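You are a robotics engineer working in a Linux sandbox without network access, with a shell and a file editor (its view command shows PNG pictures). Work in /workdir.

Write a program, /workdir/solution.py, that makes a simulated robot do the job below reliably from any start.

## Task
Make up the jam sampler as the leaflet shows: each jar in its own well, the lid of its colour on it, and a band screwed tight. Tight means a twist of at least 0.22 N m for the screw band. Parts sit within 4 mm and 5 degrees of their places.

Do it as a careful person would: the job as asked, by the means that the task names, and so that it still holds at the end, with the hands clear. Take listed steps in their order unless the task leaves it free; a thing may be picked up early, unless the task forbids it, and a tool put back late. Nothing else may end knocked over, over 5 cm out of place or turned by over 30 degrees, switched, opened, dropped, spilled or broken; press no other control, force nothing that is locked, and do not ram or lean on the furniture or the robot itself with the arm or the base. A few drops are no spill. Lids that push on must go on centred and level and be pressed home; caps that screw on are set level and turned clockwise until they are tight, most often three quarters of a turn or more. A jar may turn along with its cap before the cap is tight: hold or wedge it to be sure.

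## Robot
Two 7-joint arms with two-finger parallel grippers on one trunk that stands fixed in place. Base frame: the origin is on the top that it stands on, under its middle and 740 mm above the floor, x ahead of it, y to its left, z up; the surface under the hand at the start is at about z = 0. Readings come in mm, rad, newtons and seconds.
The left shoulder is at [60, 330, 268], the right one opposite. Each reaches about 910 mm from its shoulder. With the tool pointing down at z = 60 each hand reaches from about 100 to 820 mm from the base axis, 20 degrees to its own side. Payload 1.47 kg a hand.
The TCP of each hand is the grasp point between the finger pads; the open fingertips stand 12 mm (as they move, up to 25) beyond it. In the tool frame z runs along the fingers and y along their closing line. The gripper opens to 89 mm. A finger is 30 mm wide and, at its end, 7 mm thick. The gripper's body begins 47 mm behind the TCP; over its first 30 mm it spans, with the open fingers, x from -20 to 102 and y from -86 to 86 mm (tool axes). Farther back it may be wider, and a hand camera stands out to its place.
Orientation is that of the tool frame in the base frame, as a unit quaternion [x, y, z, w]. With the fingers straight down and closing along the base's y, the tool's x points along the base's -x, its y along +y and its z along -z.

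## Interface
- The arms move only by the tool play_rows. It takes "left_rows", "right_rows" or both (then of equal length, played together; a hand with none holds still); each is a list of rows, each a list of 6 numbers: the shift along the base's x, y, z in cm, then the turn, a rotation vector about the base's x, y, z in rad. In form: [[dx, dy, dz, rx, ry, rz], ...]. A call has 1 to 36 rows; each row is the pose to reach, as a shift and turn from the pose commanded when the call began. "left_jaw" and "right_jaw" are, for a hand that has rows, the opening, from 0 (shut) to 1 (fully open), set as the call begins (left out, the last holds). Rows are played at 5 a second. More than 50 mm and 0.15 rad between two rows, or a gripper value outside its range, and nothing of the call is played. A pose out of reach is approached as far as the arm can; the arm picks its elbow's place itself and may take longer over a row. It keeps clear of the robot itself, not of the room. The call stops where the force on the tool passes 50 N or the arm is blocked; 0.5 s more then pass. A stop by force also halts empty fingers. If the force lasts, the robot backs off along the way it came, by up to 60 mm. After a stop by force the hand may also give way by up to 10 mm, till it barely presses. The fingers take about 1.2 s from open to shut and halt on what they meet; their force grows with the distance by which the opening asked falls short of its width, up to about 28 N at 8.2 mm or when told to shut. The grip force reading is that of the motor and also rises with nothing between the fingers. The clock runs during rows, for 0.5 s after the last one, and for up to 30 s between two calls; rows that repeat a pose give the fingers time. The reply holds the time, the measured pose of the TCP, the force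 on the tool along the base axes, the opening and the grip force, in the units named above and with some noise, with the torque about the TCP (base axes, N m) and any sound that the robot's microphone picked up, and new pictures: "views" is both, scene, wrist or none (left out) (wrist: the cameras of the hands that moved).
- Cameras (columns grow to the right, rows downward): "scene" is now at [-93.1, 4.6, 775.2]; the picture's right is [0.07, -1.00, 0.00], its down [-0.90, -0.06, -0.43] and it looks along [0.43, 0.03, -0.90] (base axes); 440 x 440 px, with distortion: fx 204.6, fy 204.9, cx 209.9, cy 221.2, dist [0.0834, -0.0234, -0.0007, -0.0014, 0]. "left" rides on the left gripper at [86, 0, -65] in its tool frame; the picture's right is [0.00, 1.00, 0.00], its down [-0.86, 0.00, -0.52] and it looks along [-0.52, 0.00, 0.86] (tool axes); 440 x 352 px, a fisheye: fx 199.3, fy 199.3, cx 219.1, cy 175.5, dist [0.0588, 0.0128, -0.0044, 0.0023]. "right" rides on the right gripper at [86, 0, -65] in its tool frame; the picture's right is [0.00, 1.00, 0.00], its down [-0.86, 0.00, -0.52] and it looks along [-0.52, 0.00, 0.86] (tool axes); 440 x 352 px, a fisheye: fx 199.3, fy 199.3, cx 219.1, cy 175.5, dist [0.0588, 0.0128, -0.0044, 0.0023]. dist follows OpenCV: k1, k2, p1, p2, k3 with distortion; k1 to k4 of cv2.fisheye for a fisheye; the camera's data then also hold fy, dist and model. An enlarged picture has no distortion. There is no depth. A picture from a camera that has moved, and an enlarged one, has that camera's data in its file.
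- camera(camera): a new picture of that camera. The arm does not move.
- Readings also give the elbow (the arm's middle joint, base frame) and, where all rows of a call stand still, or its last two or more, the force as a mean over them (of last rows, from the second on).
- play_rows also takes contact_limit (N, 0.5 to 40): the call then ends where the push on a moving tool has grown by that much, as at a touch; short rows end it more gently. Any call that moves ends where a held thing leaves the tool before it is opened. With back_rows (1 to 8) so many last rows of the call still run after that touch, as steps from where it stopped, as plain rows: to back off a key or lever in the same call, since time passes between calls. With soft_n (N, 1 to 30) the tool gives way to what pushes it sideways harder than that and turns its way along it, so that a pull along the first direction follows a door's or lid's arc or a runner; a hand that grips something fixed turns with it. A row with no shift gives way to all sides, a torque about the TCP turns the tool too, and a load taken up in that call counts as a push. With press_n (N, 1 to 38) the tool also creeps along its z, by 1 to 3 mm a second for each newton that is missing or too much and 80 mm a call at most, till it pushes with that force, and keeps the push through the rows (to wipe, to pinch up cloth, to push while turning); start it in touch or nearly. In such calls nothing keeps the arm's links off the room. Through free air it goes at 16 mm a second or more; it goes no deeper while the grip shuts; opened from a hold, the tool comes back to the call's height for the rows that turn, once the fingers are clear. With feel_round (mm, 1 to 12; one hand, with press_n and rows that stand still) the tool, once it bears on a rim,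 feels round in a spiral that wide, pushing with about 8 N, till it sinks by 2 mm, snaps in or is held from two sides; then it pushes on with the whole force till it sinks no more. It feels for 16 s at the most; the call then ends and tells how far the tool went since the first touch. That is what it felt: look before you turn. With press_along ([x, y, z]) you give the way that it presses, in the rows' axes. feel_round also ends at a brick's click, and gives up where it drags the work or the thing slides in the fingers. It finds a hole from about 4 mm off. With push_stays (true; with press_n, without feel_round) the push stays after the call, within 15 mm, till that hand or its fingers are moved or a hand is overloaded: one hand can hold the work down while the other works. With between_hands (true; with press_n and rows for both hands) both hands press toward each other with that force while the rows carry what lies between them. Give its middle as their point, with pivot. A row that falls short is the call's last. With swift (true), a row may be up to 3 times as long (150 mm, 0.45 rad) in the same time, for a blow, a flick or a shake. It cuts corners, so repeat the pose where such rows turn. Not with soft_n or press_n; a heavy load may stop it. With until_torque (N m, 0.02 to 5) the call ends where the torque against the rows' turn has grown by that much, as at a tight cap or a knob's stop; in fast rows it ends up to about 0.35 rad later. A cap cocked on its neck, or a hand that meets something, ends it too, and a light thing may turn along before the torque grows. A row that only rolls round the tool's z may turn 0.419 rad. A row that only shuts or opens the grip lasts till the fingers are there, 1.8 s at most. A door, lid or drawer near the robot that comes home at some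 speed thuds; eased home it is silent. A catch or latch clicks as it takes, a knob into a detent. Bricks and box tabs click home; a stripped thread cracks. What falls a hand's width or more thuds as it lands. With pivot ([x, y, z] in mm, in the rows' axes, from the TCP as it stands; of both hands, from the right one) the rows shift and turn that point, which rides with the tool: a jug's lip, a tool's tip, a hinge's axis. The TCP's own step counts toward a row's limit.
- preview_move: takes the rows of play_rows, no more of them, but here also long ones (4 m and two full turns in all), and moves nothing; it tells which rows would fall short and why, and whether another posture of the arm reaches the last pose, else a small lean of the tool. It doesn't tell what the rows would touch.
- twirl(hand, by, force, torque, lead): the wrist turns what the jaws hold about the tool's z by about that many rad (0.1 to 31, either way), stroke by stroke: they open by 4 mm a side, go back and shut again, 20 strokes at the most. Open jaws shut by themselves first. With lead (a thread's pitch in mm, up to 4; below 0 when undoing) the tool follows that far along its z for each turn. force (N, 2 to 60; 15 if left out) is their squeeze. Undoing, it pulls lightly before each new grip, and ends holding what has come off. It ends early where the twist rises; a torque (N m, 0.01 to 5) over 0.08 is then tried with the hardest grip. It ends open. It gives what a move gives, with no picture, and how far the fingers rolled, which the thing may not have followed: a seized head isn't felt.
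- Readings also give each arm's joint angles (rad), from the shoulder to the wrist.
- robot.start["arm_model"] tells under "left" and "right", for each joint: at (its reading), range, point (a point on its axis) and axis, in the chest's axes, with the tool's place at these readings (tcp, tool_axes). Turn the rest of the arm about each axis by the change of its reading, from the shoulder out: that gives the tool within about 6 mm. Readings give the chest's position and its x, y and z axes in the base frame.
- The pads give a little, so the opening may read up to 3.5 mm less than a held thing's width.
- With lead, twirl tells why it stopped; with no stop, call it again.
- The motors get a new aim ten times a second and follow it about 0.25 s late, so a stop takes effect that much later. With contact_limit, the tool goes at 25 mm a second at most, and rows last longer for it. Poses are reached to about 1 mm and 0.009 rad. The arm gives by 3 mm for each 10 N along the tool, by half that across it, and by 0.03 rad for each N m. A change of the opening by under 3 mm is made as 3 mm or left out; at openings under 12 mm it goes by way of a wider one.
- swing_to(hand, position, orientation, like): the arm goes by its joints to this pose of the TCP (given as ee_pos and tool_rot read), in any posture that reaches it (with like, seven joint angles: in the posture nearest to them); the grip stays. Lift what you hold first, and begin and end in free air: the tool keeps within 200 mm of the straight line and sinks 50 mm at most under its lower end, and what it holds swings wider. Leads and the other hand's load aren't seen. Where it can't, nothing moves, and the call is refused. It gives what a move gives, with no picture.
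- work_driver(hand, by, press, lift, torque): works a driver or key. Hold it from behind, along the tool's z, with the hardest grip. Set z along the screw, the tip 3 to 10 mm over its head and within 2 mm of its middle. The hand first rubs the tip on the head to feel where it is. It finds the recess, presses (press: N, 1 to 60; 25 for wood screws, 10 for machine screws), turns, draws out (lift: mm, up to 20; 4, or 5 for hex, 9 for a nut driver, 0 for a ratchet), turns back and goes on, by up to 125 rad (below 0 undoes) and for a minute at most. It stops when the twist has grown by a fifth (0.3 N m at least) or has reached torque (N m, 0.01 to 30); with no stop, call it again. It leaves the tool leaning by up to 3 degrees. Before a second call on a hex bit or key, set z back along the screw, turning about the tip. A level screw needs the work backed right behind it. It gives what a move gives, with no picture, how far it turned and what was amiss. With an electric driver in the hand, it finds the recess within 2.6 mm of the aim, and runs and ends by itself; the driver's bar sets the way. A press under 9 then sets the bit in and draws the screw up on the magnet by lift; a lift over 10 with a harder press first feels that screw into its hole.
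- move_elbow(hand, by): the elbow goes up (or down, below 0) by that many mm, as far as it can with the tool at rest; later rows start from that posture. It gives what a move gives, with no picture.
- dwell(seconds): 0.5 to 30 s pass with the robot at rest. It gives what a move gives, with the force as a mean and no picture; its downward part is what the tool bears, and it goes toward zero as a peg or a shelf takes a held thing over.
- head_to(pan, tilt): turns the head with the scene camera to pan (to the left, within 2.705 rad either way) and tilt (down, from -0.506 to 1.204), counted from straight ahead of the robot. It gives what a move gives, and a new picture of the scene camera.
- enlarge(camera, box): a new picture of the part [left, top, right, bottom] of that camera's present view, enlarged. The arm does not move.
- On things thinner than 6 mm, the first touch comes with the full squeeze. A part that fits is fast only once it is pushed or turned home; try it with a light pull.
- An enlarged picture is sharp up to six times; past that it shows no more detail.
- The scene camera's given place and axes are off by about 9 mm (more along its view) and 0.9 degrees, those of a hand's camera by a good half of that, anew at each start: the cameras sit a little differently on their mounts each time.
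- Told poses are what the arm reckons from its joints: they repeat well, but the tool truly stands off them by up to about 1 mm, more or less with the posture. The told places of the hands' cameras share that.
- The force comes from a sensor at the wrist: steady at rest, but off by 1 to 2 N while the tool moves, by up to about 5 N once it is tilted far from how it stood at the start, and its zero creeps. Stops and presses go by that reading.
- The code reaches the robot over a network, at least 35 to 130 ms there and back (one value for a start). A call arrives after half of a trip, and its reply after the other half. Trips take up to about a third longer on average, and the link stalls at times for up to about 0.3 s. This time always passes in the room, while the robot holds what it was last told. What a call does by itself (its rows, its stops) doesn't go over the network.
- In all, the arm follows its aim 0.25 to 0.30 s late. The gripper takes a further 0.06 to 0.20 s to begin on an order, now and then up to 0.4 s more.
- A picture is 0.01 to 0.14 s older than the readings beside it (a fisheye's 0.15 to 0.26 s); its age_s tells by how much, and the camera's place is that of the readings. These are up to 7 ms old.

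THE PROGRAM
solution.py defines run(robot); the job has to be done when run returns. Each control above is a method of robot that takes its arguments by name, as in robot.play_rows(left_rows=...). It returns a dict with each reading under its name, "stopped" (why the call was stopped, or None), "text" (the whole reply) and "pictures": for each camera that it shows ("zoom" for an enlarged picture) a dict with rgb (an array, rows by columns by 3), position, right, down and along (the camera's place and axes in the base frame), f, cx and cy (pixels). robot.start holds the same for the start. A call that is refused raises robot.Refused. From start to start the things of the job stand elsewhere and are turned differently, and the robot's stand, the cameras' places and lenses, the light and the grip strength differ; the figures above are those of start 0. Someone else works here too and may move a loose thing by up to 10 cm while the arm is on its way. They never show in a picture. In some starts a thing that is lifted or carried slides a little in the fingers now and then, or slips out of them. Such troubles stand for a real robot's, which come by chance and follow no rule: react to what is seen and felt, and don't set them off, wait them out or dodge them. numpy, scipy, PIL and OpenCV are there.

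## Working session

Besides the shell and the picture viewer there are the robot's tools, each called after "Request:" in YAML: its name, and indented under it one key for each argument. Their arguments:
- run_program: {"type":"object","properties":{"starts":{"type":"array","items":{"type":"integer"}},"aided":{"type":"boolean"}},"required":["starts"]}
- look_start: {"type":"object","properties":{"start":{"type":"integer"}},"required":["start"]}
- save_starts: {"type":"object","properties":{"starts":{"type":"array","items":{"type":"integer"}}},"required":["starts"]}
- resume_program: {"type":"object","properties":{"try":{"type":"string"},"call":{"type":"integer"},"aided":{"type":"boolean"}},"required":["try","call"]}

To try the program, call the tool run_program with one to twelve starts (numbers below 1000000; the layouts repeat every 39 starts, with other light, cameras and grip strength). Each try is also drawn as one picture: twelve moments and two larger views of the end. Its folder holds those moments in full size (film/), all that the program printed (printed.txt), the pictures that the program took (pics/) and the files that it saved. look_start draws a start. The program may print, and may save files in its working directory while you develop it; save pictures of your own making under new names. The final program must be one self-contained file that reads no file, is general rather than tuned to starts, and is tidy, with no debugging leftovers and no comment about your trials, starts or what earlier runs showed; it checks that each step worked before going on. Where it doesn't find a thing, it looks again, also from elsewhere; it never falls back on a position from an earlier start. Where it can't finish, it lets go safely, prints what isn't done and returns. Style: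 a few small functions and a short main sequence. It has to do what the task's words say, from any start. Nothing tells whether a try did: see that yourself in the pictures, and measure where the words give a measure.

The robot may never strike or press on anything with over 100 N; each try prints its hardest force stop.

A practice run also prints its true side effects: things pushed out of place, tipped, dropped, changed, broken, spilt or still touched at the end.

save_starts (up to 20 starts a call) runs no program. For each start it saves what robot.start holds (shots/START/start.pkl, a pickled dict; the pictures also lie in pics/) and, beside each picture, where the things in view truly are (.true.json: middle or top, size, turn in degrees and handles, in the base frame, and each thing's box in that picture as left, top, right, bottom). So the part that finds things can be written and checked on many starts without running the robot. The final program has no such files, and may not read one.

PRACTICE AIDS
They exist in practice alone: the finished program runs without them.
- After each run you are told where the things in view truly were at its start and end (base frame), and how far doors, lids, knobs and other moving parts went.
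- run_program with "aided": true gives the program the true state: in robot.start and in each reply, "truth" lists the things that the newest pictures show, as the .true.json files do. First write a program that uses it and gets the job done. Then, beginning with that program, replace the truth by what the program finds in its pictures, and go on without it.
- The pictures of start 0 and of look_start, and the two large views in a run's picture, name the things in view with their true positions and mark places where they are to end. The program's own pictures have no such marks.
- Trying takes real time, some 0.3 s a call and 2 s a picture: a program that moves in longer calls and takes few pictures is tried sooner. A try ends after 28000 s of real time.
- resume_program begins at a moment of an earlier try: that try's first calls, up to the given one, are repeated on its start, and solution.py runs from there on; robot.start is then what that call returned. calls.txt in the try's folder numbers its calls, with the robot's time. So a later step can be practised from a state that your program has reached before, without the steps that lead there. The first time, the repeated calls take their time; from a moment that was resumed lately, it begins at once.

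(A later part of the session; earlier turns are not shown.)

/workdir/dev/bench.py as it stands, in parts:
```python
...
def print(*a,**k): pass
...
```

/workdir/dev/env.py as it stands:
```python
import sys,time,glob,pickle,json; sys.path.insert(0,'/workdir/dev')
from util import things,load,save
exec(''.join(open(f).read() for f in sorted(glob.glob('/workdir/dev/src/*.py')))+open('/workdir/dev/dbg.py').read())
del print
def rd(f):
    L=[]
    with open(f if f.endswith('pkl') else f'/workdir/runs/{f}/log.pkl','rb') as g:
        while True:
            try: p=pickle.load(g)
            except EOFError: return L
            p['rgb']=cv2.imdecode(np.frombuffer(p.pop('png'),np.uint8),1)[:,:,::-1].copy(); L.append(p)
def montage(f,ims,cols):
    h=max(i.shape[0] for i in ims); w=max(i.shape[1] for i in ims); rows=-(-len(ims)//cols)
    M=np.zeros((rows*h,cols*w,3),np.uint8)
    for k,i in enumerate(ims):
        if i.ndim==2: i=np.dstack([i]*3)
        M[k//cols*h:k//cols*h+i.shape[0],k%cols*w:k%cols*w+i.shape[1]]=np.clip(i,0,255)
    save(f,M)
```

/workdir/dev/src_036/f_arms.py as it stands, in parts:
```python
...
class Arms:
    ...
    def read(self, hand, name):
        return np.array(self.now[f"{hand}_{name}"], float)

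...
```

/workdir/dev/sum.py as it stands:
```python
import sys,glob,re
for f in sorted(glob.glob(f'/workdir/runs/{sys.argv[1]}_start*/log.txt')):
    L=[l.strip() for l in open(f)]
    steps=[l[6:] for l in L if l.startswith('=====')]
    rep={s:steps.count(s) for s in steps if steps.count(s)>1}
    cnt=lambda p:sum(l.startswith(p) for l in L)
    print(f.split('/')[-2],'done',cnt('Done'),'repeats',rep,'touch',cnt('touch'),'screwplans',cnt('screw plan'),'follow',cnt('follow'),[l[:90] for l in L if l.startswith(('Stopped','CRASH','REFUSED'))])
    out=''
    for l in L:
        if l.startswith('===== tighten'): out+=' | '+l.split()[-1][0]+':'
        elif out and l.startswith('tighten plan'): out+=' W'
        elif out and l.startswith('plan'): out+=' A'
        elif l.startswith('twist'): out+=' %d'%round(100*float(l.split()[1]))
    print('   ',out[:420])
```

Request:
run_program:
  starts: [17,38,39,40,41,42,43,45,49,72,85,113]

```text
start 17: the program ran to its end; ended at 903 s after 474 calls; force stops 0; side effects: none; picture: runs/037_start17/film.png
truly, at the start (base frame, mm): jam caddy middle [303.0, -79.0, 14.0], turned -95.0 degrees; strawberry jam jar middle [350.0, 192.0, 35.0], turned 102.0 degrees; red flat lid middle [283.0, -429.0, 22.0], turned 171.0 degrees; grape jam jar middle [350.0, 366.0, 35.0], turned 51.0 degrees; purple flat lid middle [211.0, -328.0, 22.0], turned 171.0 degrees; peach jam jar middle [595.0, 276.0, 35.0], turned -93.0 degrees; orange flat lid middle [298.0, -342.0, 22.0], turned 171.0 degrees; mint jam jar middle [462.0, -68.0, 35.0], turned 22.0 degrees; green flat lid middle [196.0, -415.0, 22.0], turned 171.0 degrees; screw band middle [502.0, -380.0, 7.0], turned -28.0 degrees; screw band middle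 [432.0, -264.0, 7.0], turned 167.0 degrees; screw band middle [151.0, -131.0, 7.0], turned -44.0 degrees; screw band middle [222.0, 223.0, 7.0], turned 78.0 degrees; sampler leaflet middle [632.0, -51.0, 133.0], turned -95.0 degrees; lid rest middle [247.0, -378.0, 10.0], turned -99.0 degrees
truly, at the end (base frame, mm): jam caddy middle [305.0, -79.0, 14.0], turned -95.0 degrees; strawberry jam jar middle [330.0, 49.0, 47.0], turned 75.0 degrees; red flat lid middle [330.0, 49.0, 82.0], turned -116.0 degrees; grape jam jar middle [324.0, -38.0, 47.0], turned -12.0 degrees; purple flat lid middle [324.0, -37.0, 82.0], turned -144.0 degrees; peach jam jar middle [317.0, -123.0, 47.0], turned -153.0 degrees; orange flat lid middle [316.0, -123.0, 82.0], turned -150.0 degrees; mint jam jar middle [310.0, -208.0, 47.0], turned 20.0 degrees; green flat lid middle [309.0, -208.0, 82.0], turned -142.0 degrees; screw band middle [310.0, -208.0, 78.0], turned 16.0 degrees; screw band middle [317.0, -123.0, 78.0], turned 172.0 degrees; screw band middle [324.0, -38.0, 78.0], turned -41.0 degrees; screw band middle [330.0, 49.0, 78.0], turned 46.0 degrees; green and cream tile middle [250.0, -712.0, 10.0], turned -92.0 degrees; rotor vane middle [317.0, 790.0, 40.0], turned -90.0 degrees; red and cream tile middle [250.0, -632.0, 10.0], turned -89.0 degrees

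start 38: the program ran to its end; ended at 918 s after 479 calls; force stops 0; side effects: none; picture: runs/037_start38/film.png
truly, at the start (base frame, mm): jam caddy middle [326.0, -30.0, 14.0], turned -94.0 degrees; strawberry jam jar middle [439.0, -80.0, 35.0], turned 175.0 degrees; red flat lid middle [299.0, -359.0, 22.0], turned -179.0 degrees; grape jam jar middle [105.0, 88.0, 35.0], turned 78.0 degrees; purple flat lid middle [209.0, -274.0, 22.0], turned -179.0 degrees; peach jam jar middle [409.0, 281.0, 35.0], turned 42.0 degrees; orange flat lid middle [297.0, -271.0, 22.0], turned -179.0 degrees; mint jam jar middle [208.0, 170.0, 35.0], turned 101.0 degrees; green flat lid middle [211.0, -362.0, 22.0], turned -179.0 degrees; screw band middle [652.0, -296.0, 7.0], turned 6.0 degrees; screw band middle [545.0, -252.0, 7.0], turned -155.0 degrees; screw band middle [451.0, 127.0, 7.0], turned 145.0 degrees; screw band middle [208.0, 270.0, 7.0], turned -15.0 degrees; sampler leaflet middle [622.0, 79.0, 133.0], turned -87.0 degrees; lid rest middle [254.0, -316.0, 10.0], turned -89.0 degrees; red and cream tile middle [330.0, -502.0, 10.0], turned -85.0 degrees
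truly, at the end (base frame, mm): jam caddy middle [326.0, -31.0, 14.0], turned -94.0 degrees; strawberry jam jar middle [347.0, 95.0, 47.0], turned -177.0 degrees; red flat lid middle [347.0, 96.0, 82.0], turned -141.0 degrees; grape jam jar middle [344.0, 9.0, 47.0], turned 48.0 degrees; purple flat lid middle [344.0, 9.0, 82.0], turned -138.0 degrees; peach jam jar middle [339.0, -77.0, 47.0], turned -16.0 degrees; orange flat lid middle [339.0, -77.0, 82.0], turned -150.0 degrees; mint jam jar middle [333.0, -161.0, 47.0], turned 79.0 degrees; green flat lid middle [334.0, -161.0, 82.0], turned -139.0 degrees; screw band middle [333.0, -161.0, 78.0], turned 43.0 degrees; screw band middle [339.0, -77.0, 78.0], turned -128.0 degrees; screw band middle [344.0, 9.0, 78.0], turned 110.0 degrees; screw band middle [347.0, 95.0, 78.0], turned -71.0 degrees; green and cream tile middle [250.0, -662.0, 10.0], turned -92.0 degrees; rotor vane middle [317.0, 840.0, 40.0], turned -90.0 degrees; red and cream tile middle [250.0, -582.0, 10.0], turned -89.0 degrees

start 39: the program ran to its end; ended at 902 s after 489 calls; force stops 0; side effects: none; picture: runs/037_start39/film.png
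truly, at the start (base frame, mm): jam caddy middle [323.0, 70.0, 14.0], turned -90.0 degrees; strawberry jam jar middle [190.0, 74.0, 35.0], turned -139.0 degrees; red flat lid middle [337.0, -301.0, 22.0], turned 177.0 degrees; grape jam jar middle [545.0, 327.0, 35.0], turned 86.0 degrees; purple flat lid middle [253.0, -209.0, 22.0], turned 177.0 degrees; peach jam jar middle [443.0, 117.0, 35.0], turned -64.0 degrees; orange flat lid middle [341.0, -214.0, 22.0], turned 177.0 degrees; mint jam jar middle [145.0, 180.0, 35.0], turned 72.0 degrees; green flat lid middle [249.0, -297.0, 22.0], turned 177.0 degrees; screw band middle [425.0, 25.0, 7.0], turned -177.0 degrees; screw band middle [66.0, -187.0, 7.0], turned 38.0 degrees; screw band middle [33.0, 172.0, 7.0], turned -26.0 degrees; screw band middle [223.0, 313.0, 7.0], turned -120.0 degrees; sampler leaflet middle [631.0, 49.0, 133.0], turned -97.0 degrees; lid rest middle [295.0, -255.0, 10.0], turned -93.0 degrees
truly, at the end (base frame, mm): jam caddy middle [324.0, 70.0, 14.0], turned -90.0 degrees; strawberry jam jar middle [338.0, 200.0, 47.0], turned -119.0 degrees; red flat lid middle [338.0, 200.0, 82.0], turned -142.0 degrees; grape jam jar middle [340.0, 114.0, 47.0], turned 31.0 degrees; purple flat lid middle [340.0, 114.0, 82.0], turned -168.0 degrees; peach jam jar middle [339.0, 27.0, 47.0], turned -98.0 degrees; orange flat lid middle [339.0, 27.0, 82.0], turned -168.0 degrees; mint jam jar middle [339.0, -58.0, 47.0], turned 57.0 degrees; green flat lid middle [339.0, -58.0, 82.0], turned -156.0 degrees; screw band middle [339.0, 27.0, 78.0], turned 135.0 degrees; screw band middle [339.0, -58.0, 78.0], turned -22.0 degrees; screw band middle [340.0, 114.0, 78.0], turned -26.0 degrees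; screw band middle [338.0, 200.0, 78.0], turned -174.0 degrees; green and cream tile middle [250.0, -612.0, 10.0], turned -92.0 degrees; red and cream tile middle [330.0, -612.0, 10.0], turned 177.0 degrees; red and cream tile middle [250.0, -532.0, 10.0], turned -89.0 degrees

start 40: the program ran to its end; ended at 1032 s after 536 calls; force stops 0; side effects: none; picture: runs/037_start40/film.png
truly, at the start (base frame, mm): jam caddy middle [268.0, -140.0, 14.0], turned -97.0 degrees; strawberry jam jar middle [419.0, 98.0, 35.0], turned 65.0 degrees; red flat lid middle [319.0, -474.0, 22.0], turned -180.0 degrees; grape jam jar middle [459.0, 234.0, 35.0], turned -17.0 degrees; purple flat lid middle [231.0, -386.0, 22.0], turned -180.0 degrees; peach jam jar middle [423.0, -85.0, 35.0], turned -118.0 degrees; orange flat lid middle [319.0, -386.0, 22.0], turned -180.0 degrees; mint jam jar middle [188.0, 96.0, 35.0], turned 85.0 degrees; green flat lid middle [231.0, -474.0, 22.0], turned -180.0 degrees; screw band middle [432.0, -438.0, 7.0], turned 51.0 degrees; screw band middle [413.0, -223.0, 7.0], turned -111.0 degrees; screw band middle [325.0, 265.0, 7.0], turned -106.0 degrees; screw band middle [165.0, 201.0, 7.0], turned 162.0 degrees; sampler leaflet middle [647.0, -38.0, 133.0], turned -98.0 degrees; lid rest middle [275.0, -430.0, 10.0], turned -90.0 degrees; red and cream tile middle [330.0, -602.0, 10.0], turned -85.0 degrees
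truly, at the end (base frame, mm): jam caddy middle [268.0, -141.0, 14.0], turned -97.0 degrees; strawberry jam jar middle [297.0, -15.0, 47.0], turned 60.0 degrees; red flat lid middle [297.0, -14.0, 82.0], turned -115.0 degrees; grape jam jar middle [288.0, -101.0, 47.0], turned -80.0 degrees; purple flat lid middle [288.0, -100.0, 82.0], turned -122.0 degrees; peach jam jar middle [277.0, -185.0, 47.0], turned -123.0 degrees; orange flat lid middle [277.0, -185.0, 82.0], turned -135.0 degrees; mint jam jar middle [265.0, -272.0, 47.0], turned 72.0 degrees; green flat lid middle [265.0, -272.0, 82.0], turned -113.0 degrees; screw band middle [265.0, -272.0, 78.0], turned 94.0 degrees; screw band middle [277.0, -185.0, 78.0], turned -110.0 degrees; screw band middle [297.0, -15.0, 78.0], turned -177.0 degrees; screw band middle [288.0, -101.0, 78.0], turned 127.0 degrees; rotor vane middle [317.0, 740.0, 40.0], turned -90.0 degrees; red and cream tile middle [250.0, -682.0, 10.0], turned -89.0 degrees; green and cream tile middle [250.0, -762.0, 10.0], turned -92.0 degrees

start 41: the program ran to its end; ended at 651 s after 357 calls; force stops 0; side effects: none; picture: runs/037_start41/film.png
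truly, at the start (base frame, mm): jam caddy middle [318.0, -70.0, 14.0], turned -90.0 degrees; strawberry jam jar middle [445.0, -34.0, 35.0], turned 158.0 degrees; red flat lid middle [359.0, -414.0, 22.0], turned -154.0 degrees; grape jam jar middle [132.0, -19.0, 35.0], turned 153.0 degrees; purple flat lid middle [241.0, -374.0, 22.0], turned -154.0 degrees; peach jam jar middle [584.0, 282.0, 35.0], turned -88.0 degrees; orange flat lid middle [320.0, -335.0, 22.0], turned -154.0 degrees; mint jam jar middle [432.0, 150.0, 35.0], turned 173.0 degrees; green flat lid middle [280.0, -453.0, 22.0], turned -154.0 degrees; screw band middle [567.0, -470.0, 7.0], turned 8.0 degrees; screw band middle [421.0, -125.0, 7.0], turned -171.0 degrees; screw band middle [303.0, 273.0, 7.0], turned 31.0 degrees; screw band middle [118.0, 218.0, 7.0], turned -29.0 degrees; sampler leaflet middle [641.0, -171.0, 133.0], turned -99.0 degrees; lid rest middle [300.0, -394.0, 10.0], turned -64.0 degrees; red and cream tile middle [330.0, -552.0, 10.0], turned -85.0 degrees
truly, at the end (base frame, mm): jam caddy middle [318.0, -70.0, 14.0], turned -90.0 degrees; strawberry jam jar middle [333.0, 59.0, 47.0], turned 179.0 degrees; red flat lid middle [359.0, -414.0, 22.0], turned -154.0 degrees; grape jam jar middle [93.0, 23.0, 28.0], turned -138.0 degrees; purple flat lid middle [241.0, -374.0, 22.0], turned -154.0 degrees; peach jam jar middle [584.0, 282.0, 35.0], turned -88.0 degrees; orange flat lid middle [320.0, -335.0, 22.0], turned -154.0 degrees; mint jam jar middle [432.0, 150.0, 35.0], turned 173.0 degrees; green flat lid middle [280.0, -453.0, 22.0], turned -154.0 degrees; screw band middle [567.0, -470.0, 7.0], turned 8.0 degrees; screw band middle [421.0, -125.0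, 7.0], turned -171.0 degrees; screw band middle [303.0, 273.0, 7.0], turned 31.0 degrees; screw band middle [118.0, 218.0, 7.0], turned -29.0 degrees; rotor vane middle [317.0, 790.0, 40.0], turned -90.0 degrees; green and cream tile middle [250.0, -712.0, 10.0], turned -92.0 degrees; red and cream tile middle [250.0, -632.0, 10.0], turned -89.0 degrees

start 42: the program ran to its end; ended at 1087 s after 624 calls; force stops 0; side effects: none; picture: runs/037_start42/film.png
truly, at the start (base frame, mm): jam caddy middle [195.0, -139.0, 14.0], turned 173.0 degrees; strawberry jam jar middle [362.0, 185.0, 35.0], turned -90.0 degrees; red flat lid middle [250.0, -493.0, 22.0], turned -169.0 degrees; grape jam jar middle [83.0, 215.0, 35.0], turned 118.0 degrees; purple flat lid middle [146.0, -424.0, 22.0], turned -169.0 degrees; peach jam jar middle [248.0, 25.0, 35.0], turned 70.0 degrees; orange flat lid middle [232.0, -407.0, 22.0], turned -169.0 degrees; mint jam jar middle [245.0, 177.0, 35.0], turned -164.0 degrees; green flat lid middle [164.0, -510.0, 22.0], turned -169.0 degrees; screw band middle [249.0, -313.0, 7.0], turned -5.0 degrees; screw band middle [370.0, -521.0, 7.0], turned 8.0 degrees; screw band middle [271.0, 353.0, 7.0], turned 143.0 degrees; screw band middle [455.0, 117.0, 7.0], turned -120.0 degrees; sampler leaflet middle [500.0, -221.0, 133.0], turned -91.0 degrees; green and cream tile middle [200.0, -762.0, 10.0], turned -92.0 degrees; red and cream tile middle [200.0, -682.0, 10.0], turned -89.0 degrees
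truly, at the end (base frame, mm): jam caddy middle [196.0, -140.0, 14.0], turned 173.0 degrees; strawberry jam jar middle [324.0, -167.0, 47.0], turned -131.0 degrees; red flat lid middle [325.0, -168.0, 82.0], turned -107.0 degrees; grape jam jar middle [237.0, -158.0, 47.0], turned 148.0 degrees; purple flat lid middle [238.0, -158.0, 82.0], turned -90.0 degrees; peach jam jar middle [152.0, -147.0, 47.0], turned 66.0 degrees; orange flat lid middle [152.0, -147.0, 82.0], turned -121.0 degrees; mint jam jar middle [66.0, -137.0, 47.0], turned -103.0 degrees; green flat lid middle [66.0, -137.0, 82.0], turned -28.0 degrees; screw band middle [237.0, -158.0, 78.0], turned -8.0 degrees; screw band middle [324.0, -167.0, 78.0], turned 51.0 degrees; screw band middle [66.0, -137.0, 78.0], turned 159.0 degrees; screw band middle [152.0, -147.0, 78.0], turned -162.0 degrees; rotor vane middle [267.0, 740.0, 40.0], turned -90.0 degrees; red and cream tile middle [200.0, -682.0, 10.0], turned -89.0 degrees; green and cream tile middle [200.0, -762.0, 10.0], turned -92.0 degrees

start 43: the program ran to its end; ended at 911 s after 485 calls; force stops 0; side effects: none; picture: runs/037_start43/film.png
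truly, at the start (base frame, mm): jam caddy middle [325.0, -190.0, 14.0], turned -90.0 degrees; strawberry jam jar middle [162.0, 212.0, 35.0], turned -147.0 degrees; red flat lid middle [247.0, -524.0, 22.0], turned -173.0 degrees; grape jam jar middle [269.0, 154.0, 35.0], turned 45.0 degrees; purple flat lid middle [148.0, -447.0, 22.0], turned -173.0 degrees; peach jam jar middle [134.0, 30.0, 35.0], turned 4.0 degrees; orange flat lid middle [236.0, -436.0, 22.0], turned -173.0 degrees; mint jam jar middle [434.0, 118.0, 35.0], turned 88.0 degrees; green flat lid middle [159.0, -535.0, 22.0], turned -173.0 degrees; screw band middle [460.0, -129.0, 7.0], turned 159.0 degrees; screw band middle [523.0, -472.0, 7.0], turned -107.0 degrees; screw band middle [430.0, 13.0, 7.0], turned 92.0 degrees; screw band middle [188.0, -249.0, 7.0], turned -106.0 degrees; red and cream tile middle [250.0, -732.0, 10.0], turned -89.0 degrees; sampler leaflet middle [655.0, -189.0, 133.0], turned -90.0 degrees; blue and yellow tile middle [250.0, -652.0, 10.0], turned -92.0 degrees
truly, at the end (base frame, mm): jam caddy middle [326.0, -190.0, 14.0], turned -90.0 degrees; strawberry jam jar middle [339.0, -61.0, 47.0], turned -137.0 degrees; red flat lid middle [339.0, -61.0, 82.0], turned -84.0 degrees; grape jam jar middle [340.0, -147.0, 47.0], turned 14.0 degrees; purple flat lid middle [340.0, -147.0, 82.0], turned -75.0 degrees; peach jam jar middle [340.0, -232.0, 47.0], turned 46.0 degrees; orange flat lid middle [340.0, -233.0, 82.0], turned -86.0 degrees; mint jam jar middle [342.0, -318.0, 47.0], turned 50.0 degrees; green flat lid middle [342.0, -318.0, 82.0], turned -76.0 degrees; screw band middle [340.0, -147.0, 78.0], turned 162.0 degrees; screw band middle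 [342.0, -318.0, 78.0], turned -60.0 degrees; screw band middle [339.0, -61.0, 78.0], turned 92.0 degrees; screw band middle [340.0, -232.0, 78.0], turned -133.0 degrees; rotor vane middle [317.0, 690.0, 40.0], turned -90.0 degrees; red and cream tile middle [250.0, -732.0, 10.0], turned -89.0 degrees; blue and yellow tile middle [250.0, -652.0, 10.0], turned -92.0 degrees

start 45: the program ran to its end; ended at 1097 s after 585 calls; force stops 0; side effects: none; picture: runs/037_start45/film.png
truly, at the start (base frame, mm): jam caddy middle [191.0, -87.0, 14.0], turned 80.0 degrees; strawberry jam jar middle [168.0, 168.0, 35.0], turned -22.0 degrees; red flat lid middle [260.0, -515.0, 22.0], turned -163.0 degrees; grape jam jar middle [364.0, 272.0, 35.0], turned -82.0 degrees; purple flat lid middle [150.0, -457.0, 22.0], turned -163.0 degrees; peach jam jar middle [339.0, 36.0, 35.0], turned 34.0 degrees; orange flat lid middle [234.0, -431.0, 22.0], turned -163.0 degrees; mint jam jar middle [288.0, 168.0, 35.0], turned -121.0 degrees; green flat lid middle [176.0, -541.0, 22.0], turned -163.0 degrees; screw band middle [556.0, -441.0, 7.0], turned 29.0 degrees; screw band middle [400.0, -517.0, 7.0], turned 7.0 degrees; screw band middle [372.0, -110.0, 7.0], turned 170.0 degrees; screw band middle [438.0, -10.0, 7.0], turned -154.0 degrees; sampler leaflet middle [624.0, -160.0, 133.0], turned -91.0 degrees; red and cream tile middle [250.0, -732.0, 10.0], turned -89.0 degrees; blue and yellow tile middle [250.0, -652.0, 10.0], turned -92.0 degrees
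truly, at the end (base frame, mm): jam caddy middle [193.0, -86.0, 14.0], turned 80.0 degrees; strawberry jam jar middle [158.0, -209.0, 47.0], turned 44.0 degrees; red flat lid middle [158.0, -210.0, 82.0], turned -115.0 degrees; grape jam jar middle [173.0, -124.0, 47.0], turned -157.0 degrees; purple flat lid middle [172.0, -124.0, 82.0], turned -59.0 degrees; peach jam jar middle [188.0, -40.0, 47.0], turned -1.0 degrees; orange flat lid middle [188.0, -40.0, 82.0], turned -130.0 degrees; mint jam jar middle [202.0, 45.0, 47.0], turned -148.0 degrees; green flat lid middle [202.0, 45.0, 82.0], turned -40.0 degrees; screw band middle [158.0, -209.0, 78.0], turned 177.0 degrees; screw band middle [173.0, -124.0, 78.0], turned 70.0 degrees; screw band middle [188.0, -40.0, 78.0], turned -178.0 degrees; screw band middle [202.0, 45.0, 78.0], turned -137.0 degrees; rotor vane middle [317.0, 690.0, 40.0], turned -90.0 degrees; red and cream tile middle [250.0, -732.0, 10.0], turned -89.0 degrees; blue and yellow tile middle [250.0, -652.0, 10.0], turned -92.0 degrees

start 49: the program ran to its end; ended at 972 s after 518 calls; force stops 0; side effects: none; picture: runs/037_start49/film.png
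truly, at the start (base frame, mm): jam caddy middle [249.0, -149.0, 14.0], turned -174.0 degrees; strawberry jam jar middle [103.0, 5.0, 35.0], turned 39.0 degrees; red flat lid middle [403.0, -498.0, 22.0], turned -153.0 degrees; grape jam jar middle [362.0, 120.0, 35.0], turned 75.0 degrees; purple flat lid middle [284.0, -460.0, 22.0], turned -153.0 degrees; peach jam jar middle [371.0, 249.0, 35.0], turned 7.0 degrees; orange flat lid middle [362.0, -419.0, 22.0], turned -153.0 degrees; mint jam jar middle [342.0, -12.0, 35.0], turned -26.0 degrees; green flat lid middle [324.0, -538.0, 22.0], turned -153.0 degrees; screw band middle [207.0, -303.0, 7.0], turned -158.0 degrees; screw band middle [381.0, -290.0, 7.0], turned -56.0 degrees; screw band middle [208.0, -5.0, 7.0], turned 62.0 degrees; screw band middle [143.0, 120.0, 7.0], turned 96.0 degrees; lid rest middle [343.0, -479.0, 10.0], turned -63.0 degrees; sampler leaflet middle [619.0, -284.0, 133.0], turned -93.0 degrees; red and cream tile middle [330.0, -652.0, 10.0], turned -85.0 degrees
truly, at the end (base frame, mm): jam caddy middle [250.0, -149.0, 14.0], turned -174.0 degrees; strawberry jam jar middle [381.0, -149.0, 47.0], turned 30.0 degrees; red flat lid middle [381.0, -149.0, 82.0], turned -103.0 degrees; grape jam jar middle [296.0, -158.0, 47.0], turned 70.0 degrees; purple flat lid middle [296.0, -158.0, 82.0], turned -98.0 degrees; peach jam jar middle [208.0, -167.0, 47.0], turned -36.0 degrees; orange flat lid middle [207.0, -167.0, 82.0], turned -105.0 degrees; mint jam jar middle [124.0, -176.0, 47.0], turned -46.0 degrees; green flat lid middle [124.0, -176.0, 82.0], turned -73.0 degrees; screw band middle [124.0, -176.0, 78.0], turned -142.0 degrees; screw band middle [208.0, -167.0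, 78.0], turned -72.0 degrees; screw band middle [296.0, -158.0, 78.0], turned 11.0 degrees; screw band middle [381.0, -149.0, 78.0], turned 42.0 degrees; rotor vane middle [317.0, 690.0, 40.0], turned -90.0 degrees; red and cream tile middle [250.0, -732.0, 10.0], turned -89.0 degrees; blue and yellow tile middle [250.0, -652.0, 10.0], turned -92.0 degrees

start 72: the program ran to its end; ended at 979 s after 509 calls; force stops 0; side effects: none; picture: runs/037_start72/film.png
truly, at the start (base frame, mm): jam caddy middle [240.0, -99.0, 14.0], turned 171.0 degrees; strawberry jam jar middle [175.0, 38.0, 35.0], turned -108.0 degrees; red flat lid middle [396.0, -347.0, 22.0], turned 177.0 degrees; grape jam jar middle [500.0, 178.0, 35.0], turned -70.0 degrees; purple flat lid middle [313.0, -254.0, 22.0], turned 177.0 degrees; peach jam jar middle [444.0, 270.0, 35.0], turned -86.0 degrees; orange flat lid middle [401.0, -259.0, 22.0], turned 177.0 degrees; mint jam jar middle [403.0, 86.0, 35.0], turned -51.0 degrees; green flat lid middle [308.0, -342.0, 22.0], turned 177.0 degrees; screw band middle [219.0, -254.0, 7.0], turned 157.0 degrees; screw band middle [424.0, -527.0, 7.0], turned 179.0 degrees; screw band middle [36.0, 183.0, 7.0], turned -142.0 degrees; screw band middle [186.0, 328.0, 7.0], turned -157.0 degrees; lid rest middle [355.0, -301.0, 10.0], turned -93.0 degrees; sampler leaflet middle [588.0, -118.0, 133.0], turned -85.0 degrees; red and cream tile middle [280.0, -602.0, 10.0], turned -85.0 degrees
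truly, at the end (base frame, mm): jam caddy middle [241.0, -99.0, 14.0], turned 171.0 degrees; strawberry jam jar middle [367.0, -132.0, 47.0], turned -168.0 degrees; red flat lid middle [367.0, -132.0, 82.0], turned -173.0 degrees; grape jam jar middle [281.0, -119.0, 47.0], turned -133.0 degrees; purple flat lid middle [282.0, -119.0, 82.0], turned 154.0 degrees; peach jam jar middle [195.0, -107.0, 47.0], turned -139.0 degrees; orange flat lid middle [195.0, -107.0, 82.0], turned 174.0 degrees; mint jam jar middle [112.0, -92.0, 47.0], turned -105.0 degrees; green flat lid middle [112.0, -92.0, 82.0], turned -148.0 degrees; screw band middle [281.0, -119.0, 78.0], turned 120.0 degrees; screw band middle [367.0, -132.0, 78.0], turned -144.0 degrees; screw band middle [195.0, -107.0, 78.0], turned -120.0 degrees; screw band middle [112.0, -92.0, 78.0], turned 115.0 degrees; rotor vane middle [267.0, 740.0, 40.0], turned -90.0 degrees; red and cream tile middle [200.0, -682.0, 10.0], turned -89.0 degrees; green and cream tile middle [200.0, -762.0, 10.0], turned -92.0 degrees

start 85: the program ran to its end; ended at 959 s after 536 calls; force stops 0; side effects: none; picture: runs/037_start85/film.png
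truly, at the start (base frame, mm): jam caddy middle [265.0, 287.0, 14.0], turned -87.0 degrees; strawberry jam jar middle [306.0, 673.0, 35.0], turned -142.0 degrees; red flat lid middle [366.0, -55.0, 22.0], turned 171.0 degrees; grape jam jar middle [501.0, 532.0, 35.0], turned -23.0 degrees; purple flat lid middle [294.0, 46.0, 22.0], turned 171.0 degrees; peach jam jar middle [268.0, 564.0, 35.0], turned 67.0 degrees; orange flat lid middle [381.0, 31.0, 22.0], turned 171.0 degrees; mint jam jar middle [398.0, 311.0, 35.0], turned -37.0 degrees; green flat lid middle [279.0, -41.0, 22.0], turned 171.0 degrees; screw band middle [435.0, -158.0, 7.0], turned -121.0 degrees; screw band middle [104.0, 90.0, 7.0], turned -7.0 degrees; screw band middle [114.0, 430.0, 7.0], turned -70.0 degrees; screw band middle [102.0, 668.0, 7.0], turned 173.0 degrees; sampler leaflet middle [587.0, 208.0, 133.0], turned -94.0 degrees; lid rest middle [330.0, -5.0, 10.0], turned -99.0 degrees; red and cream tile middle [280.0, -202.0, 10.0], turned -85.0 degrees
truly, at the end (base frame, mm): jam caddy middle [266.0, 287.0, 14.0], turned -87.0 degrees; strawberry jam jar middle [275.0, 416.0, 47.0], turned 176.0 degrees; red flat lid middle [274.0, 416.0, 82.0], turned -92.0 degrees; grape jam jar middle [278.0, 332.0, 47.0], turned -107.0 degrees; purple flat lid middle [277.0, 332.0, 82.0], turned 166.0 degrees; peach jam jar middle [283.0, 245.0, 47.0], turned -28.0 degrees; orange flat lid middle [283.0, 245.0, 82.0], turned -163.0 degrees; mint jam jar middle [285.0, 159.0, 47.0], turned -97.0 degrees; green flat lid middle [285.0, 159.0, 82.0], turned 172.0 degrees; screw band middle [285.0, 159.0, 78.0], turned -84.0 degrees; screw band middle [283.0, 245.0, 78.0], turned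 -6.0 degrees; screw band middle [278.0, 332.0, 78.0], turned 163.0 degrees; screw band middle [275.0, 416.0, 78.0], turned 137.0 degrees

start 113: the program ran to its end; ended at 991 s after 536 calls; force stops 0; side effects: none; picture: runs/037_start113/film.png
truly, at the start (base frame, mm): jam caddy middle [219.0, 108.0, 14.0], turned 179.0 degrees; strawberry jam jar middle [574.0, 461.0, 35.0], turned 52.0 degrees; red flat lid middle [423.0, -115.0, 22.0], turned 168.0 degrees; grape jam jar middle [226.0, 584.0, 35.0], turned -125.0 degrees; purple flat lid middle [356.0, -10.0, 22.0], turned 168.0 degrees; peach jam jar middle [419.0, 532.0, 35.0], turned -64.0 degrees; orange flat lid middle [442.0, -29.0, 22.0], turned 168.0 degrees; mint jam jar middle [302.0, 269.0, 35.0], turned -120.0 degrees; green flat lid middle [337.0, -96.0, 22.0], turned 168.0 degrees; screw band middle [90.0, -194.0, 7.0], turned -167.0 degrees; screw band middle [116.0, -73.0, 7.0], turned -26.0 degrees; screw band middle [414.0, 332.0, 7.0], turned -67.0 degrees; screw band middle [193.0, 355.0, 7.0], turned 155.0 degrees; sampler leaflet middle [630.0, 116.0, 133.0], turned -83.0 degrees; lid rest middle [389.0, -63.0, 10.0], turned -102.0 degrees
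truly, at the end (base frame, mm): jam caddy middle [219.0, 108.0, 14.0], turned 179.0 degrees; strawberry jam jar middle [348.0, 93.0, 47.0], turned -6.0 degrees; red flat lid middle [348.0, 93.0, 82.0], turned 170.0 degrees; grape jam jar middle [263.0, 93.0, 47.0], turned 73.0 degrees; purple flat lid middle [263.0, 93.0, 82.0], turned 115.0 degrees; peach jam jar middle [177.0, 94.0, 47.0], turned -169.0 degrees; orange flat lid middle [177.0, 94.0, 82.0], turned 134.0 degrees; mint jam jar middle [90.0, 95.0, 47.0], turned -150.0 degrees; green flat lid middle [90.0, 95.0, 82.0], turned 145.0 degrees; screw band middle [348.0, 93.0, 78.0], turned 132.0 degrees; screw band middle [263.0, 93.0, 78.0], turned -97.0 degrees; screw band middle [177.0, 94.0, 78.0], turned -157.0 degrees; screw band middle [90.0, 95.0, 78.0], turned 72.0 degrees; green and cream tile middle [250.0, -512.0, 10.0], turned -92.0 degrees; red and cream tile middle [330.0, -512.0, 10.0], turned 177.0 degrees; red and cream tile middle [250.0, -432.0, 10.0], turned -89.0 degrees
```

```bash
cd /workdir; cp -r dev/src dev/src_037; python3 dev/sum.py 037; awk '/===== jar purple/{f=1} f' runs/037_start41/log.txt | head -40 | cut -c1-230;  awk '/===== jar purple/{f=1} f' runs/037_start41/log.txt | grep -v '^  #' | cut -c1-200 | head -50
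```

```text
037_start113 done 20 repeats {'jar purple': 3} touch 13 screwplans 4 follow 0 []
     | r: W 20 32 39 45 | p: W 33 37 45 | o: A 33 44 | g: W 28 35 41 48
037_start17 done 20 repeats {} touch 12 screwplans 4 follow 0 []
     | r: W 20 37 46 | p: W 11 13 24 38 44 | o: W 40 45 | g: W 11 11 11 13 35 42 50
037_start38 done 20 repeats {} touch 12 screwplans 4 follow 0 []
     | r: W 31 41 46 | p: W 33 41 41 30 29 18 22 41 46 | o: W 22 35 48 | g: W 19 32 34 52
037_start39 done 20 repeats {} touch 12 screwplans 4 follow 0 []
     | r: W 30 40 46 | p: W 40 46 | o: W 31 41 40 31 27 20 15 27 44 | g: W 34 36 30 33 21 17 18 24 29 38 37 31 29 21
037_start40 done 20 repeats {'jar red': 2} touch 12 screwplans 4 follow 0 []
     | r: W 24 35 34 22 26 23 19 43 | p: W 25 40 47 | o: W 29 38 49 | g: W 28 30 25 29 27 18 31 46
037_start41 done 1 repeats {'jar purple': 12} touch 1 screwplans 0 follow 1 ['Stopped: the jar could not be brought to its place. Not done: purple jar in its well; oran']
    
037_start42 done 20 repeats {'lid purple': 2} touch 15 screwplans 4 follow 1 []
     | r: W 30 22 23 22 20 19 29 40 48 | p: W 6 11 17 22 26 42 | o: A 16 15 23 43 | g: A 32 32 28 24 16 14 18 31 31 26 24 15 11 20 31 31 29 24 14 11 14 33 34 30 28 16 14 13
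037_start43 done 20 repeats {} touch 13 screwplans 4 follow 0 []
     | r: W 30 38 49 | p: W 40 26 20 22 22 34 52 | o: A 30 42 | g: W 34 44
037_start45 done 20 repeats {'lid orange': 3, 'band red': 2, 'band purple': 2} touch 12 screwplans 4 follow 2 []
     | r: W 23 22 39 25 27 24 26 31 40 40 38 23 21 21 | p: W 26 41 61 | o: W 30 42 | g: W 23 42 49
037_start49 done 20 repeats {} touch 13 screwplans 4 follow 0 []
     | r: W 39 57 | p: W 30 30 29 29 34 51 | o: W 32 37 40 31 28 32 31 28 42 | g: A 33 30 22 13 25 40 55
037_start72 done 20 repeats {} touch 13 screwplans 4 follow 0 []
     | r: W 27 43 | p: W 25 25 20 21 37 49 | o: W 27 39 52 | g: W A 28 40 52
037_start85 done 20 repeats {} touch 14 screwplans 4 follow 0 []
     | r: W 30 40 44 | p: A 28 36 44 | o: A 32 38 32 31 26 13 13 35 39 32 30 26 15 14 | g: W 18 19 19 23 30 39 46
===== jar purple
plan right [131.1 -17.8  58.   30.    0. ]
  #72 t129 r n14 [131.4 -17.8 130.6] 30/0.4 F [0.2 0.1 0.1] Tz 0.0 w 73.9 q [ 0.3 -0.6  1.   2.7  0.7  1.   0.3] right_jaw=0.83 
locate jar purple [131.1 -17.8  70. ] 0.66 [ 0.6 -2.3 -0. ] [-0. -0.] 0.97 
  #75 t135 r n17 [131.6 -20.1  57.2] 30/-0.3 F [0.2 0.2 0.1] Tz 0.0 w 73.9 q [ 0.2 -0.4  1.3  2.7  0.7  0.6  0.3] act_limit=5 
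  #76 t137 r n1 [131.8 -20.1  57.3] 30/-0.3 F [0.2 0.2 0.7] Tz -0.01 w 54.8 q [ 0.2 -0.4  1.3  2.7  0.7  0.6  0.3] right_jaw=0.00 
gripped [ 0.3  0.5 -0. ] 0.92 
  #79 t139 r n0 [131.7 -20.4  57.2] 30/-0.4 F [ 0.4 -1.1  0.7] Tz 0.0 w 54.8 q [ 0.4 -0.3  1.1  2.8  0.5  0.6  0.5] hand=right by=200 
  #81 t141 r n13 [154.3 -14.9 178.6] 32/-0.3 F [0.3 0.  0. ] Tz 0.0 w 19.1 q [ 0.5 -0.6  0.8  2.6  0.4  1.1  0.3]  row 6 (right hand): the held thing left the tool; the commanded pose is now the measured one
  #82 t143 r n1 [154.2 -14.4 178.3] 32/-0.3 F [0.2 0.1 0. ] Tz 0.0 w 73.7 q [ 0.5 -0.6  0.8  2.6  0.4  1.   0.3] right_jaw=0.83 
  #83 t145 r n5 [154.  -14.4 240.1] 32/-0.3 F [ 0.2  0.2 -0.2] Tz 0.0 w 88.4 q [ 0.5 -0.6  0.7  2.5  0.4  1.2  0.3] right_jaw=1.00 
  #85 t146 r n0 [154.5 -15.3 240.2] 33/-0.1 F [ 0.2 -0.1  0. ] Tz 0.0 w 88.4 q [ 0.8 -0.6  0.4  2.5  0.2  1.2  0.5] hand=right by=200 
  #87 t149 r n8 [316.5 -70.4 262.3] 50/0.1 F [ 0.2  0.1 -0.1] Tz 0.01 w 88.4 q [ 0.6 -0.4  0.1  2.3  0.1  1.2 -0.1]  
locate jar red [330.3  59.6  82. ] 0.57 [ 0.6 -1.2 -0. ] [-0.  0.] 0.83 
well [-1.8 -1.2 -0. ] 0.92
follow [0.6 1.  0. ] [330.9  58.4  82. ] [ 330.6 -199.5   28. ]
===== jar purple
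plan right [103.7  10.3  38.  -40.    0. ]
  #94 t156 r n18 [103.6  10.6 121.7] -40/-0.3 F [0.1 0.  0.1] Tz 0.01 w 73.7 q [ 0.6 -0.4  0.9  2.6  0.4  0.8  1.8] right_jaw=0.83 
toppled [-20.1   5.3   0. ] [0.8 0.6 0. ] 0.27
  #97 t160 r n6 [104.2  10.1 240.2] -40/-0.1 F [ 0.1  0.1 -0.1] Tz 0.0 w 88.4 q [ 0.6 -0.6  0.7  2.4  0.4  1.2  1.8] right_jaw=1.00 
===== jar purple
  #99 t162 r n0 [103.7  10.3 240.2] -40/-0.0 F [ 0.2  0.  -0.1] Tz 0.01 w 88.4 q [ 1.  -0.5  0.4  2.4  0.2  1.2  2. ] hand=right by=200 
  #101 t168 r n29 [ 185.9 -709.6  320.1] -71/-0.1 F [0.  0.1 0. ] Tz 0.01 w 88.4 q [ 0.2 -0.7 -1.   2.  -0.6  1.6  0.6]  
  #102 t170 r n0 [ 185.9 -709.7  319.9] -71/-0.1 F [0.  0.1 0.2] Tz 0.0 w 88.4 q [-0.5 -0.3 -0.6  2.1 -0.2  1.4  0.2] hand=right position=[186.12894495810747, -709.5938477422344, 320.0] like=[-0.5, -0.4, -0.65, 2.05, -0.2, 1.4, 0.
  #103 t172 l n6 [258.1 756.7 319.4] 65/-0.1 F [0.1 0.  0. ] Tz -0.01 w 88.7 q [-0.9 -0.  -0.2  1.8 -0.   1.4  0. ] left_jaw=1.00 
  #105 t175 l n11 [413.5 516.7 320.6] 28/0.3 F [0.2 0.2 0. ] Tz -0.01 w 88.7 q [-0.6 -0.3  0.1  2.   0.   1.4 -0. ] left_jaw=1.00 
  #107 t178 l n10 [609.5 350.1 319.5] 2/-0.3 F [0.2 0.1 0.1] Tz -0.01 w 88.7 q [-0.3  0.3  0.3  1.5 -0.1  1.4  0. ] left_jaw=1.00 
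  #109 t180 l n11 [524.6  36.5 319.8] -32/0.4 F [0.4 0.2 0.1] Tz -0.01 w 88.7 q [ 0.1  0.3  0.6  1.4 -0.2  1.4  0.1] left_jaw=1.00 
  #111 t184 l n11 [234.7  14.7 320.3] -61/-0.4 F [0.3 0.1 0.3] Tz -0.01 w 88.7 q [ 0.3 -0.5  0.6  2.2  0.3  1.4 -0.3] left_jaw=1.00 
  #114 t193 l n26 [186.4 710.1 320. ] 72/0.3 F [ 0.2  0.  -0.1] Tz 0.0 w 88.7 q [-0.8 -0.3 -0.4  2.  -0.1  1.4  0.1]  
  #115 t195 r n6 [ 258.  -756.3  319.8] -65/0.1 F [0.  0.  0.2] Tz 0.01 w 88.4 q [-0.4 -0.  -0.7  1.8 -0.   1.4  0. ] right_jaw=1.00 
  #117 t198 r n11 [ 413.3 -516.8  320.7] -28/0.1 F [ 0.1 -0.1  0.2] Tz 0.0 w 88.4 q [-0.1 -0.3 -0.3  2.1 -0.1  1.4  0.1] right_jaw=1.00 
  #119 t200 r n10 [ 610.  -349.8  319.5] -2/0.1 F [0.  0.  0.2] Tz 0.0 w 88.4 q [ 0.1  0.3 -0.1  1.5  0.   1.4 -0. ] right_jaw=1.00 
  #121 t203 r n11 [524.8 -37.3 319.9] 32/-0.1 F [0.  0.  0.2] Tz 0.0 w 88.4 q [ 0.4  0.2  0.2  1.5 -0.   1.4  0. ] right_jaw=1.00 
  #123 t206 r n11 [234.9 -14.8 319.4] 61/-0.2 F [0.  0.1 0.2] Tz 0.0 w 88.4 q [ 0.7 -0.4  0.3  2.2  0.1  1.4 -0.1] right_jaw=1.00 
===== jar purple
  #126 t216 r n25 [ 186.  -710.   321.1] -71/0.2 F [-0.1  0.2  0.1] Tz 0.01 w 88.4 q [-0.4 -0.4 -0.7  2.  -0.2  1.4  0.2]  
  #127 t218 l n4 [201.4 704.2 320.2] 69/-0.2 F [0.6 0.1 0.1] Tz 0.0 w 88.7 q [-0.8 -0.3 -0.4  2.1 -0.1  1.4  0.1] left_jaw=1.00 
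  #129 t221 l n10 [340.3 504.7 319.9] 32/0.1 F [0.6 0.1 0.2] Tz -0.02 w 88.7 q [-0.5 -0.5 -0.1  2.2 -0.   1.4  0. ] left_jaw=1.00 
===== jar purple
plan right [131.1 -17.8  58.   30.    0. ]
locate jar purple [131.1 -17.8  70. ] 0.66 [ 0.6 -2.3 -0. ] [-0. -0.] 0.97 
gripped [ 0.3  0.5 -0. ] 0.92 
locate jar red [330.3  59.6  82. ] 0.57 [ 0.6 -1.2 -0. ] [-0.  0.] 0.83 
well [-1.8 -1.2 -0. ] 0.92
follow [0.6 1.  0. ] [330.9  58.4  82. ] [ 330.6 -199.5   28. ]
===== jar purple
plan right [103.7  10.3  38.  -40.    0. ]
toppled [-20.1   5.3   0. ] [0.8 0.6 0. ] 0.27
===== jar purple
===== jar purple
===== jar purple
===== jar purple
===== jar purple
===== jar purple
===== jar purple
plan left [102.3   9.1  38.  -40.    0. ]
toppled [-18.1   5.3   0. ] [0.8 0.6 0. ] 0.23
===== jar purple
===== jar purple
===== jar purple
Stopped: the jar could not be brought to its place. Not done: purple jar in its well; orange jar in its well; green jar in its well; lid on the red jar; lid on the purple jar; lid on the orange jar; l
```

```bash
cd /workdir; cat > dev/t25.py <<'E'
exec(open('/workdir/dev/env.py').read())
L=[p for p in rd('037_start41') if p['n'] in (84,98) or (p['n']>94 and 'dist' not in p)]
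print([p['n'] for p in L])
montage('/workdir/view/a.png',[p['rgb'] for p in L],4)
E
python3 dev/t25.py; for t in "lid orange:lid on the orange" "band red:band on the red" "band purple:band on the purple"; do echo; awk "/===== ${t%:*}/{f=1} /Done: ${t#*:}/{f=0} f" runs/037_start45/log.txt | grep -v '^  #.*[^e]$' | cut -c1-200 | head -24; done
```

```text
[84, 96, 98, 276]

===== lid orange
plan right [ 236.  -429.7   44.1  -30.    15. ]
locate lid orange [ 236.2 -429.8   24. ] 1.00 [-1.8 -1.6 -0. ] [-0.  0.] 1.00 
gripped [ 0.2 -0.5 -0. ] 0.88 
  #184 t310 r n21 [231.  -82.4 192.8] 58/14.7 F [0.1 0.7 0.3] Tz 0.03 w 7.2 q [ 0.5 -0.4  0.5  2.4  0.1  1.3 -0.2]  row 18 (right hand): the held thing left the tool; the commanded pose is now the mea
HEARD thud
locate lid red [ 156.4 -211.1   84. ] 1.00 [-0.5 -1.1 -0. ] [-0. -0.] 0.99 
locate jar green [203.7  42.5  82. ] 0.45 [-1.7  0.1 -0. ] [-0.  0.] 0.58 
follow [ 2.  -0.8 -0. ] [ 155.9 -212.1   84. ] None
===== lid orange
plan right [ 277.5 -108.9   41.   160.     0. ]
locate lid orange [ 277.5 -108.9   24. ] 0.47 [-11.4  -3.8  -0. ] [ 0. -0.] 0.51 
locate lid orange [ 277.5 -108.9   24. ] 1.00 [  0.6  -9.5 -21.2] [-0.3 -0.1] 1.00 
locate lid orange [ 277.5 -108.9   24. ] 0.01 
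===== lid orange
plan left [ 278.2 -118.4   19.8  -10.     0. ]
locate lid orange [ 278.2 -118.4    2.8] 0.43 [-0.4 -0.2  0. ] [-0.3 -0.1] 1.00 
gripped [-0.6 -0.6  0. ] 0.79 
held [ 1.2 -0.7  1.5] [ 0.2 -0.7] 0.93 
locate jar orange [185.8 -41.2  82. ] 0.79 [ 1.1 -1.2 -0. ] [-0.  0.] 0.82 
touch [ 0.5 -1.1  0.7] 
placed [ 0.2 -0.3 -0.3] [-0.  -0.1] 0.99 

===== band red
plan right [ 402.2 -517.1   29.7  -30.    28. ]
locate band None [ 401.7 -516.8   14. ] 1.00 [-1.3 -0.4 -0. ] [-0.  0.] 1.00 
gripped [ 0.9 -0.5 -0. ] 0.83 
  #251 t423 r n22 [ 302.3 -256.   186.5] 16/28.1 F [0.3 0.3 0.5] Tz 0.03 w 16.1 q [ 0.2 -0.3  0.1  2.4  0.   1.5 -0. ]  row 14 (right hand): the held thing left the tool; the commanded pose is now the
HEARD thud
locate lid red [ 156.1 -211.    84. ] 1.00 [-0.  -1.3 -0. ] [-0. -0.] 1.00 
locate lid green [204.1  42.5  84. ] 1.00 [-1.8  0.8 -0. ] [-0.  0.] 0.97 
follow [ 2.  -0.8 -0. ] [ 156.  -212.3   84. ] [202.3  43.3  84. ]
===== band red
plan right [ 556.7 -440.4   29.7 -140.    28. ]
locate band None [ 557.2 -440.    14. ] 1.00 [-1.2 -0.7 -0. ] [0. 0.] 1.00 
gripped [-0.6 -0.7 -0. ] 0.89 
held [-0.1  0.1 -0.2] [-1.2 -1.9] 0.65 
locate lid red [ 156.2 -211.5   84. ] 1.00 [ 0.2 -1.4 -0. ] [-0. -0.] 0.97 
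touch [0.1 0.3 5.2] 
placed [ 0.2 -0.2  3.6] [-0.1 -0. ] 0.99 

===== band purple
plan right [ 348.9 -324.4   34.4    0.    15. ]
locate band None [ 349.1 -324.4   20. ] 0.91 [ 5.9 -4.3  0. ] [0. 0.] 0.40 
locate band None [ 349.1 -324.4   20. ] 0.88 [-1.3 -4.9 -5.8] [-3.2  0.7] 0.61 
locate band None [ 349.1 -324.4   20. ] 0.88 [-2.  -4.8 -5.7] [ 0.3 -0.3] 1.00 
===== band purple
plan right [ 347.1 -329.2   25.6   30.     0. ]
locate band None [ 347.1 -329.2   14.3] 0.98 [-0.2  0.3  0. ] [ 0.3 -0.3] 0.76 
locate band None [ 347.1 -329.2   14.3] 0.98 [ 0.4  0.6 -0.4] [-3.7 -1.7] 0.57 
locate band None [ 347.1 -329.2   14.3] 0.98 [0.1 0.5 0.5] [-0.1 -0.4] 1.00 
gripped [ 0.7  0.5 -0. ] 0.80 
handed True 
held [-0.6 -0.9  0.9] [-0.6  0.5] 0.99 
locate lid purple [ 171.5 -126.8   84. ] 0.95 [ 1.  1. -0.] [-0.  0.] 0.81 
touch [ 0.5 -0.2  5.1] 
placed [0.7 0.3 3.8] [ 0.1 -0.1] 0.94 
```

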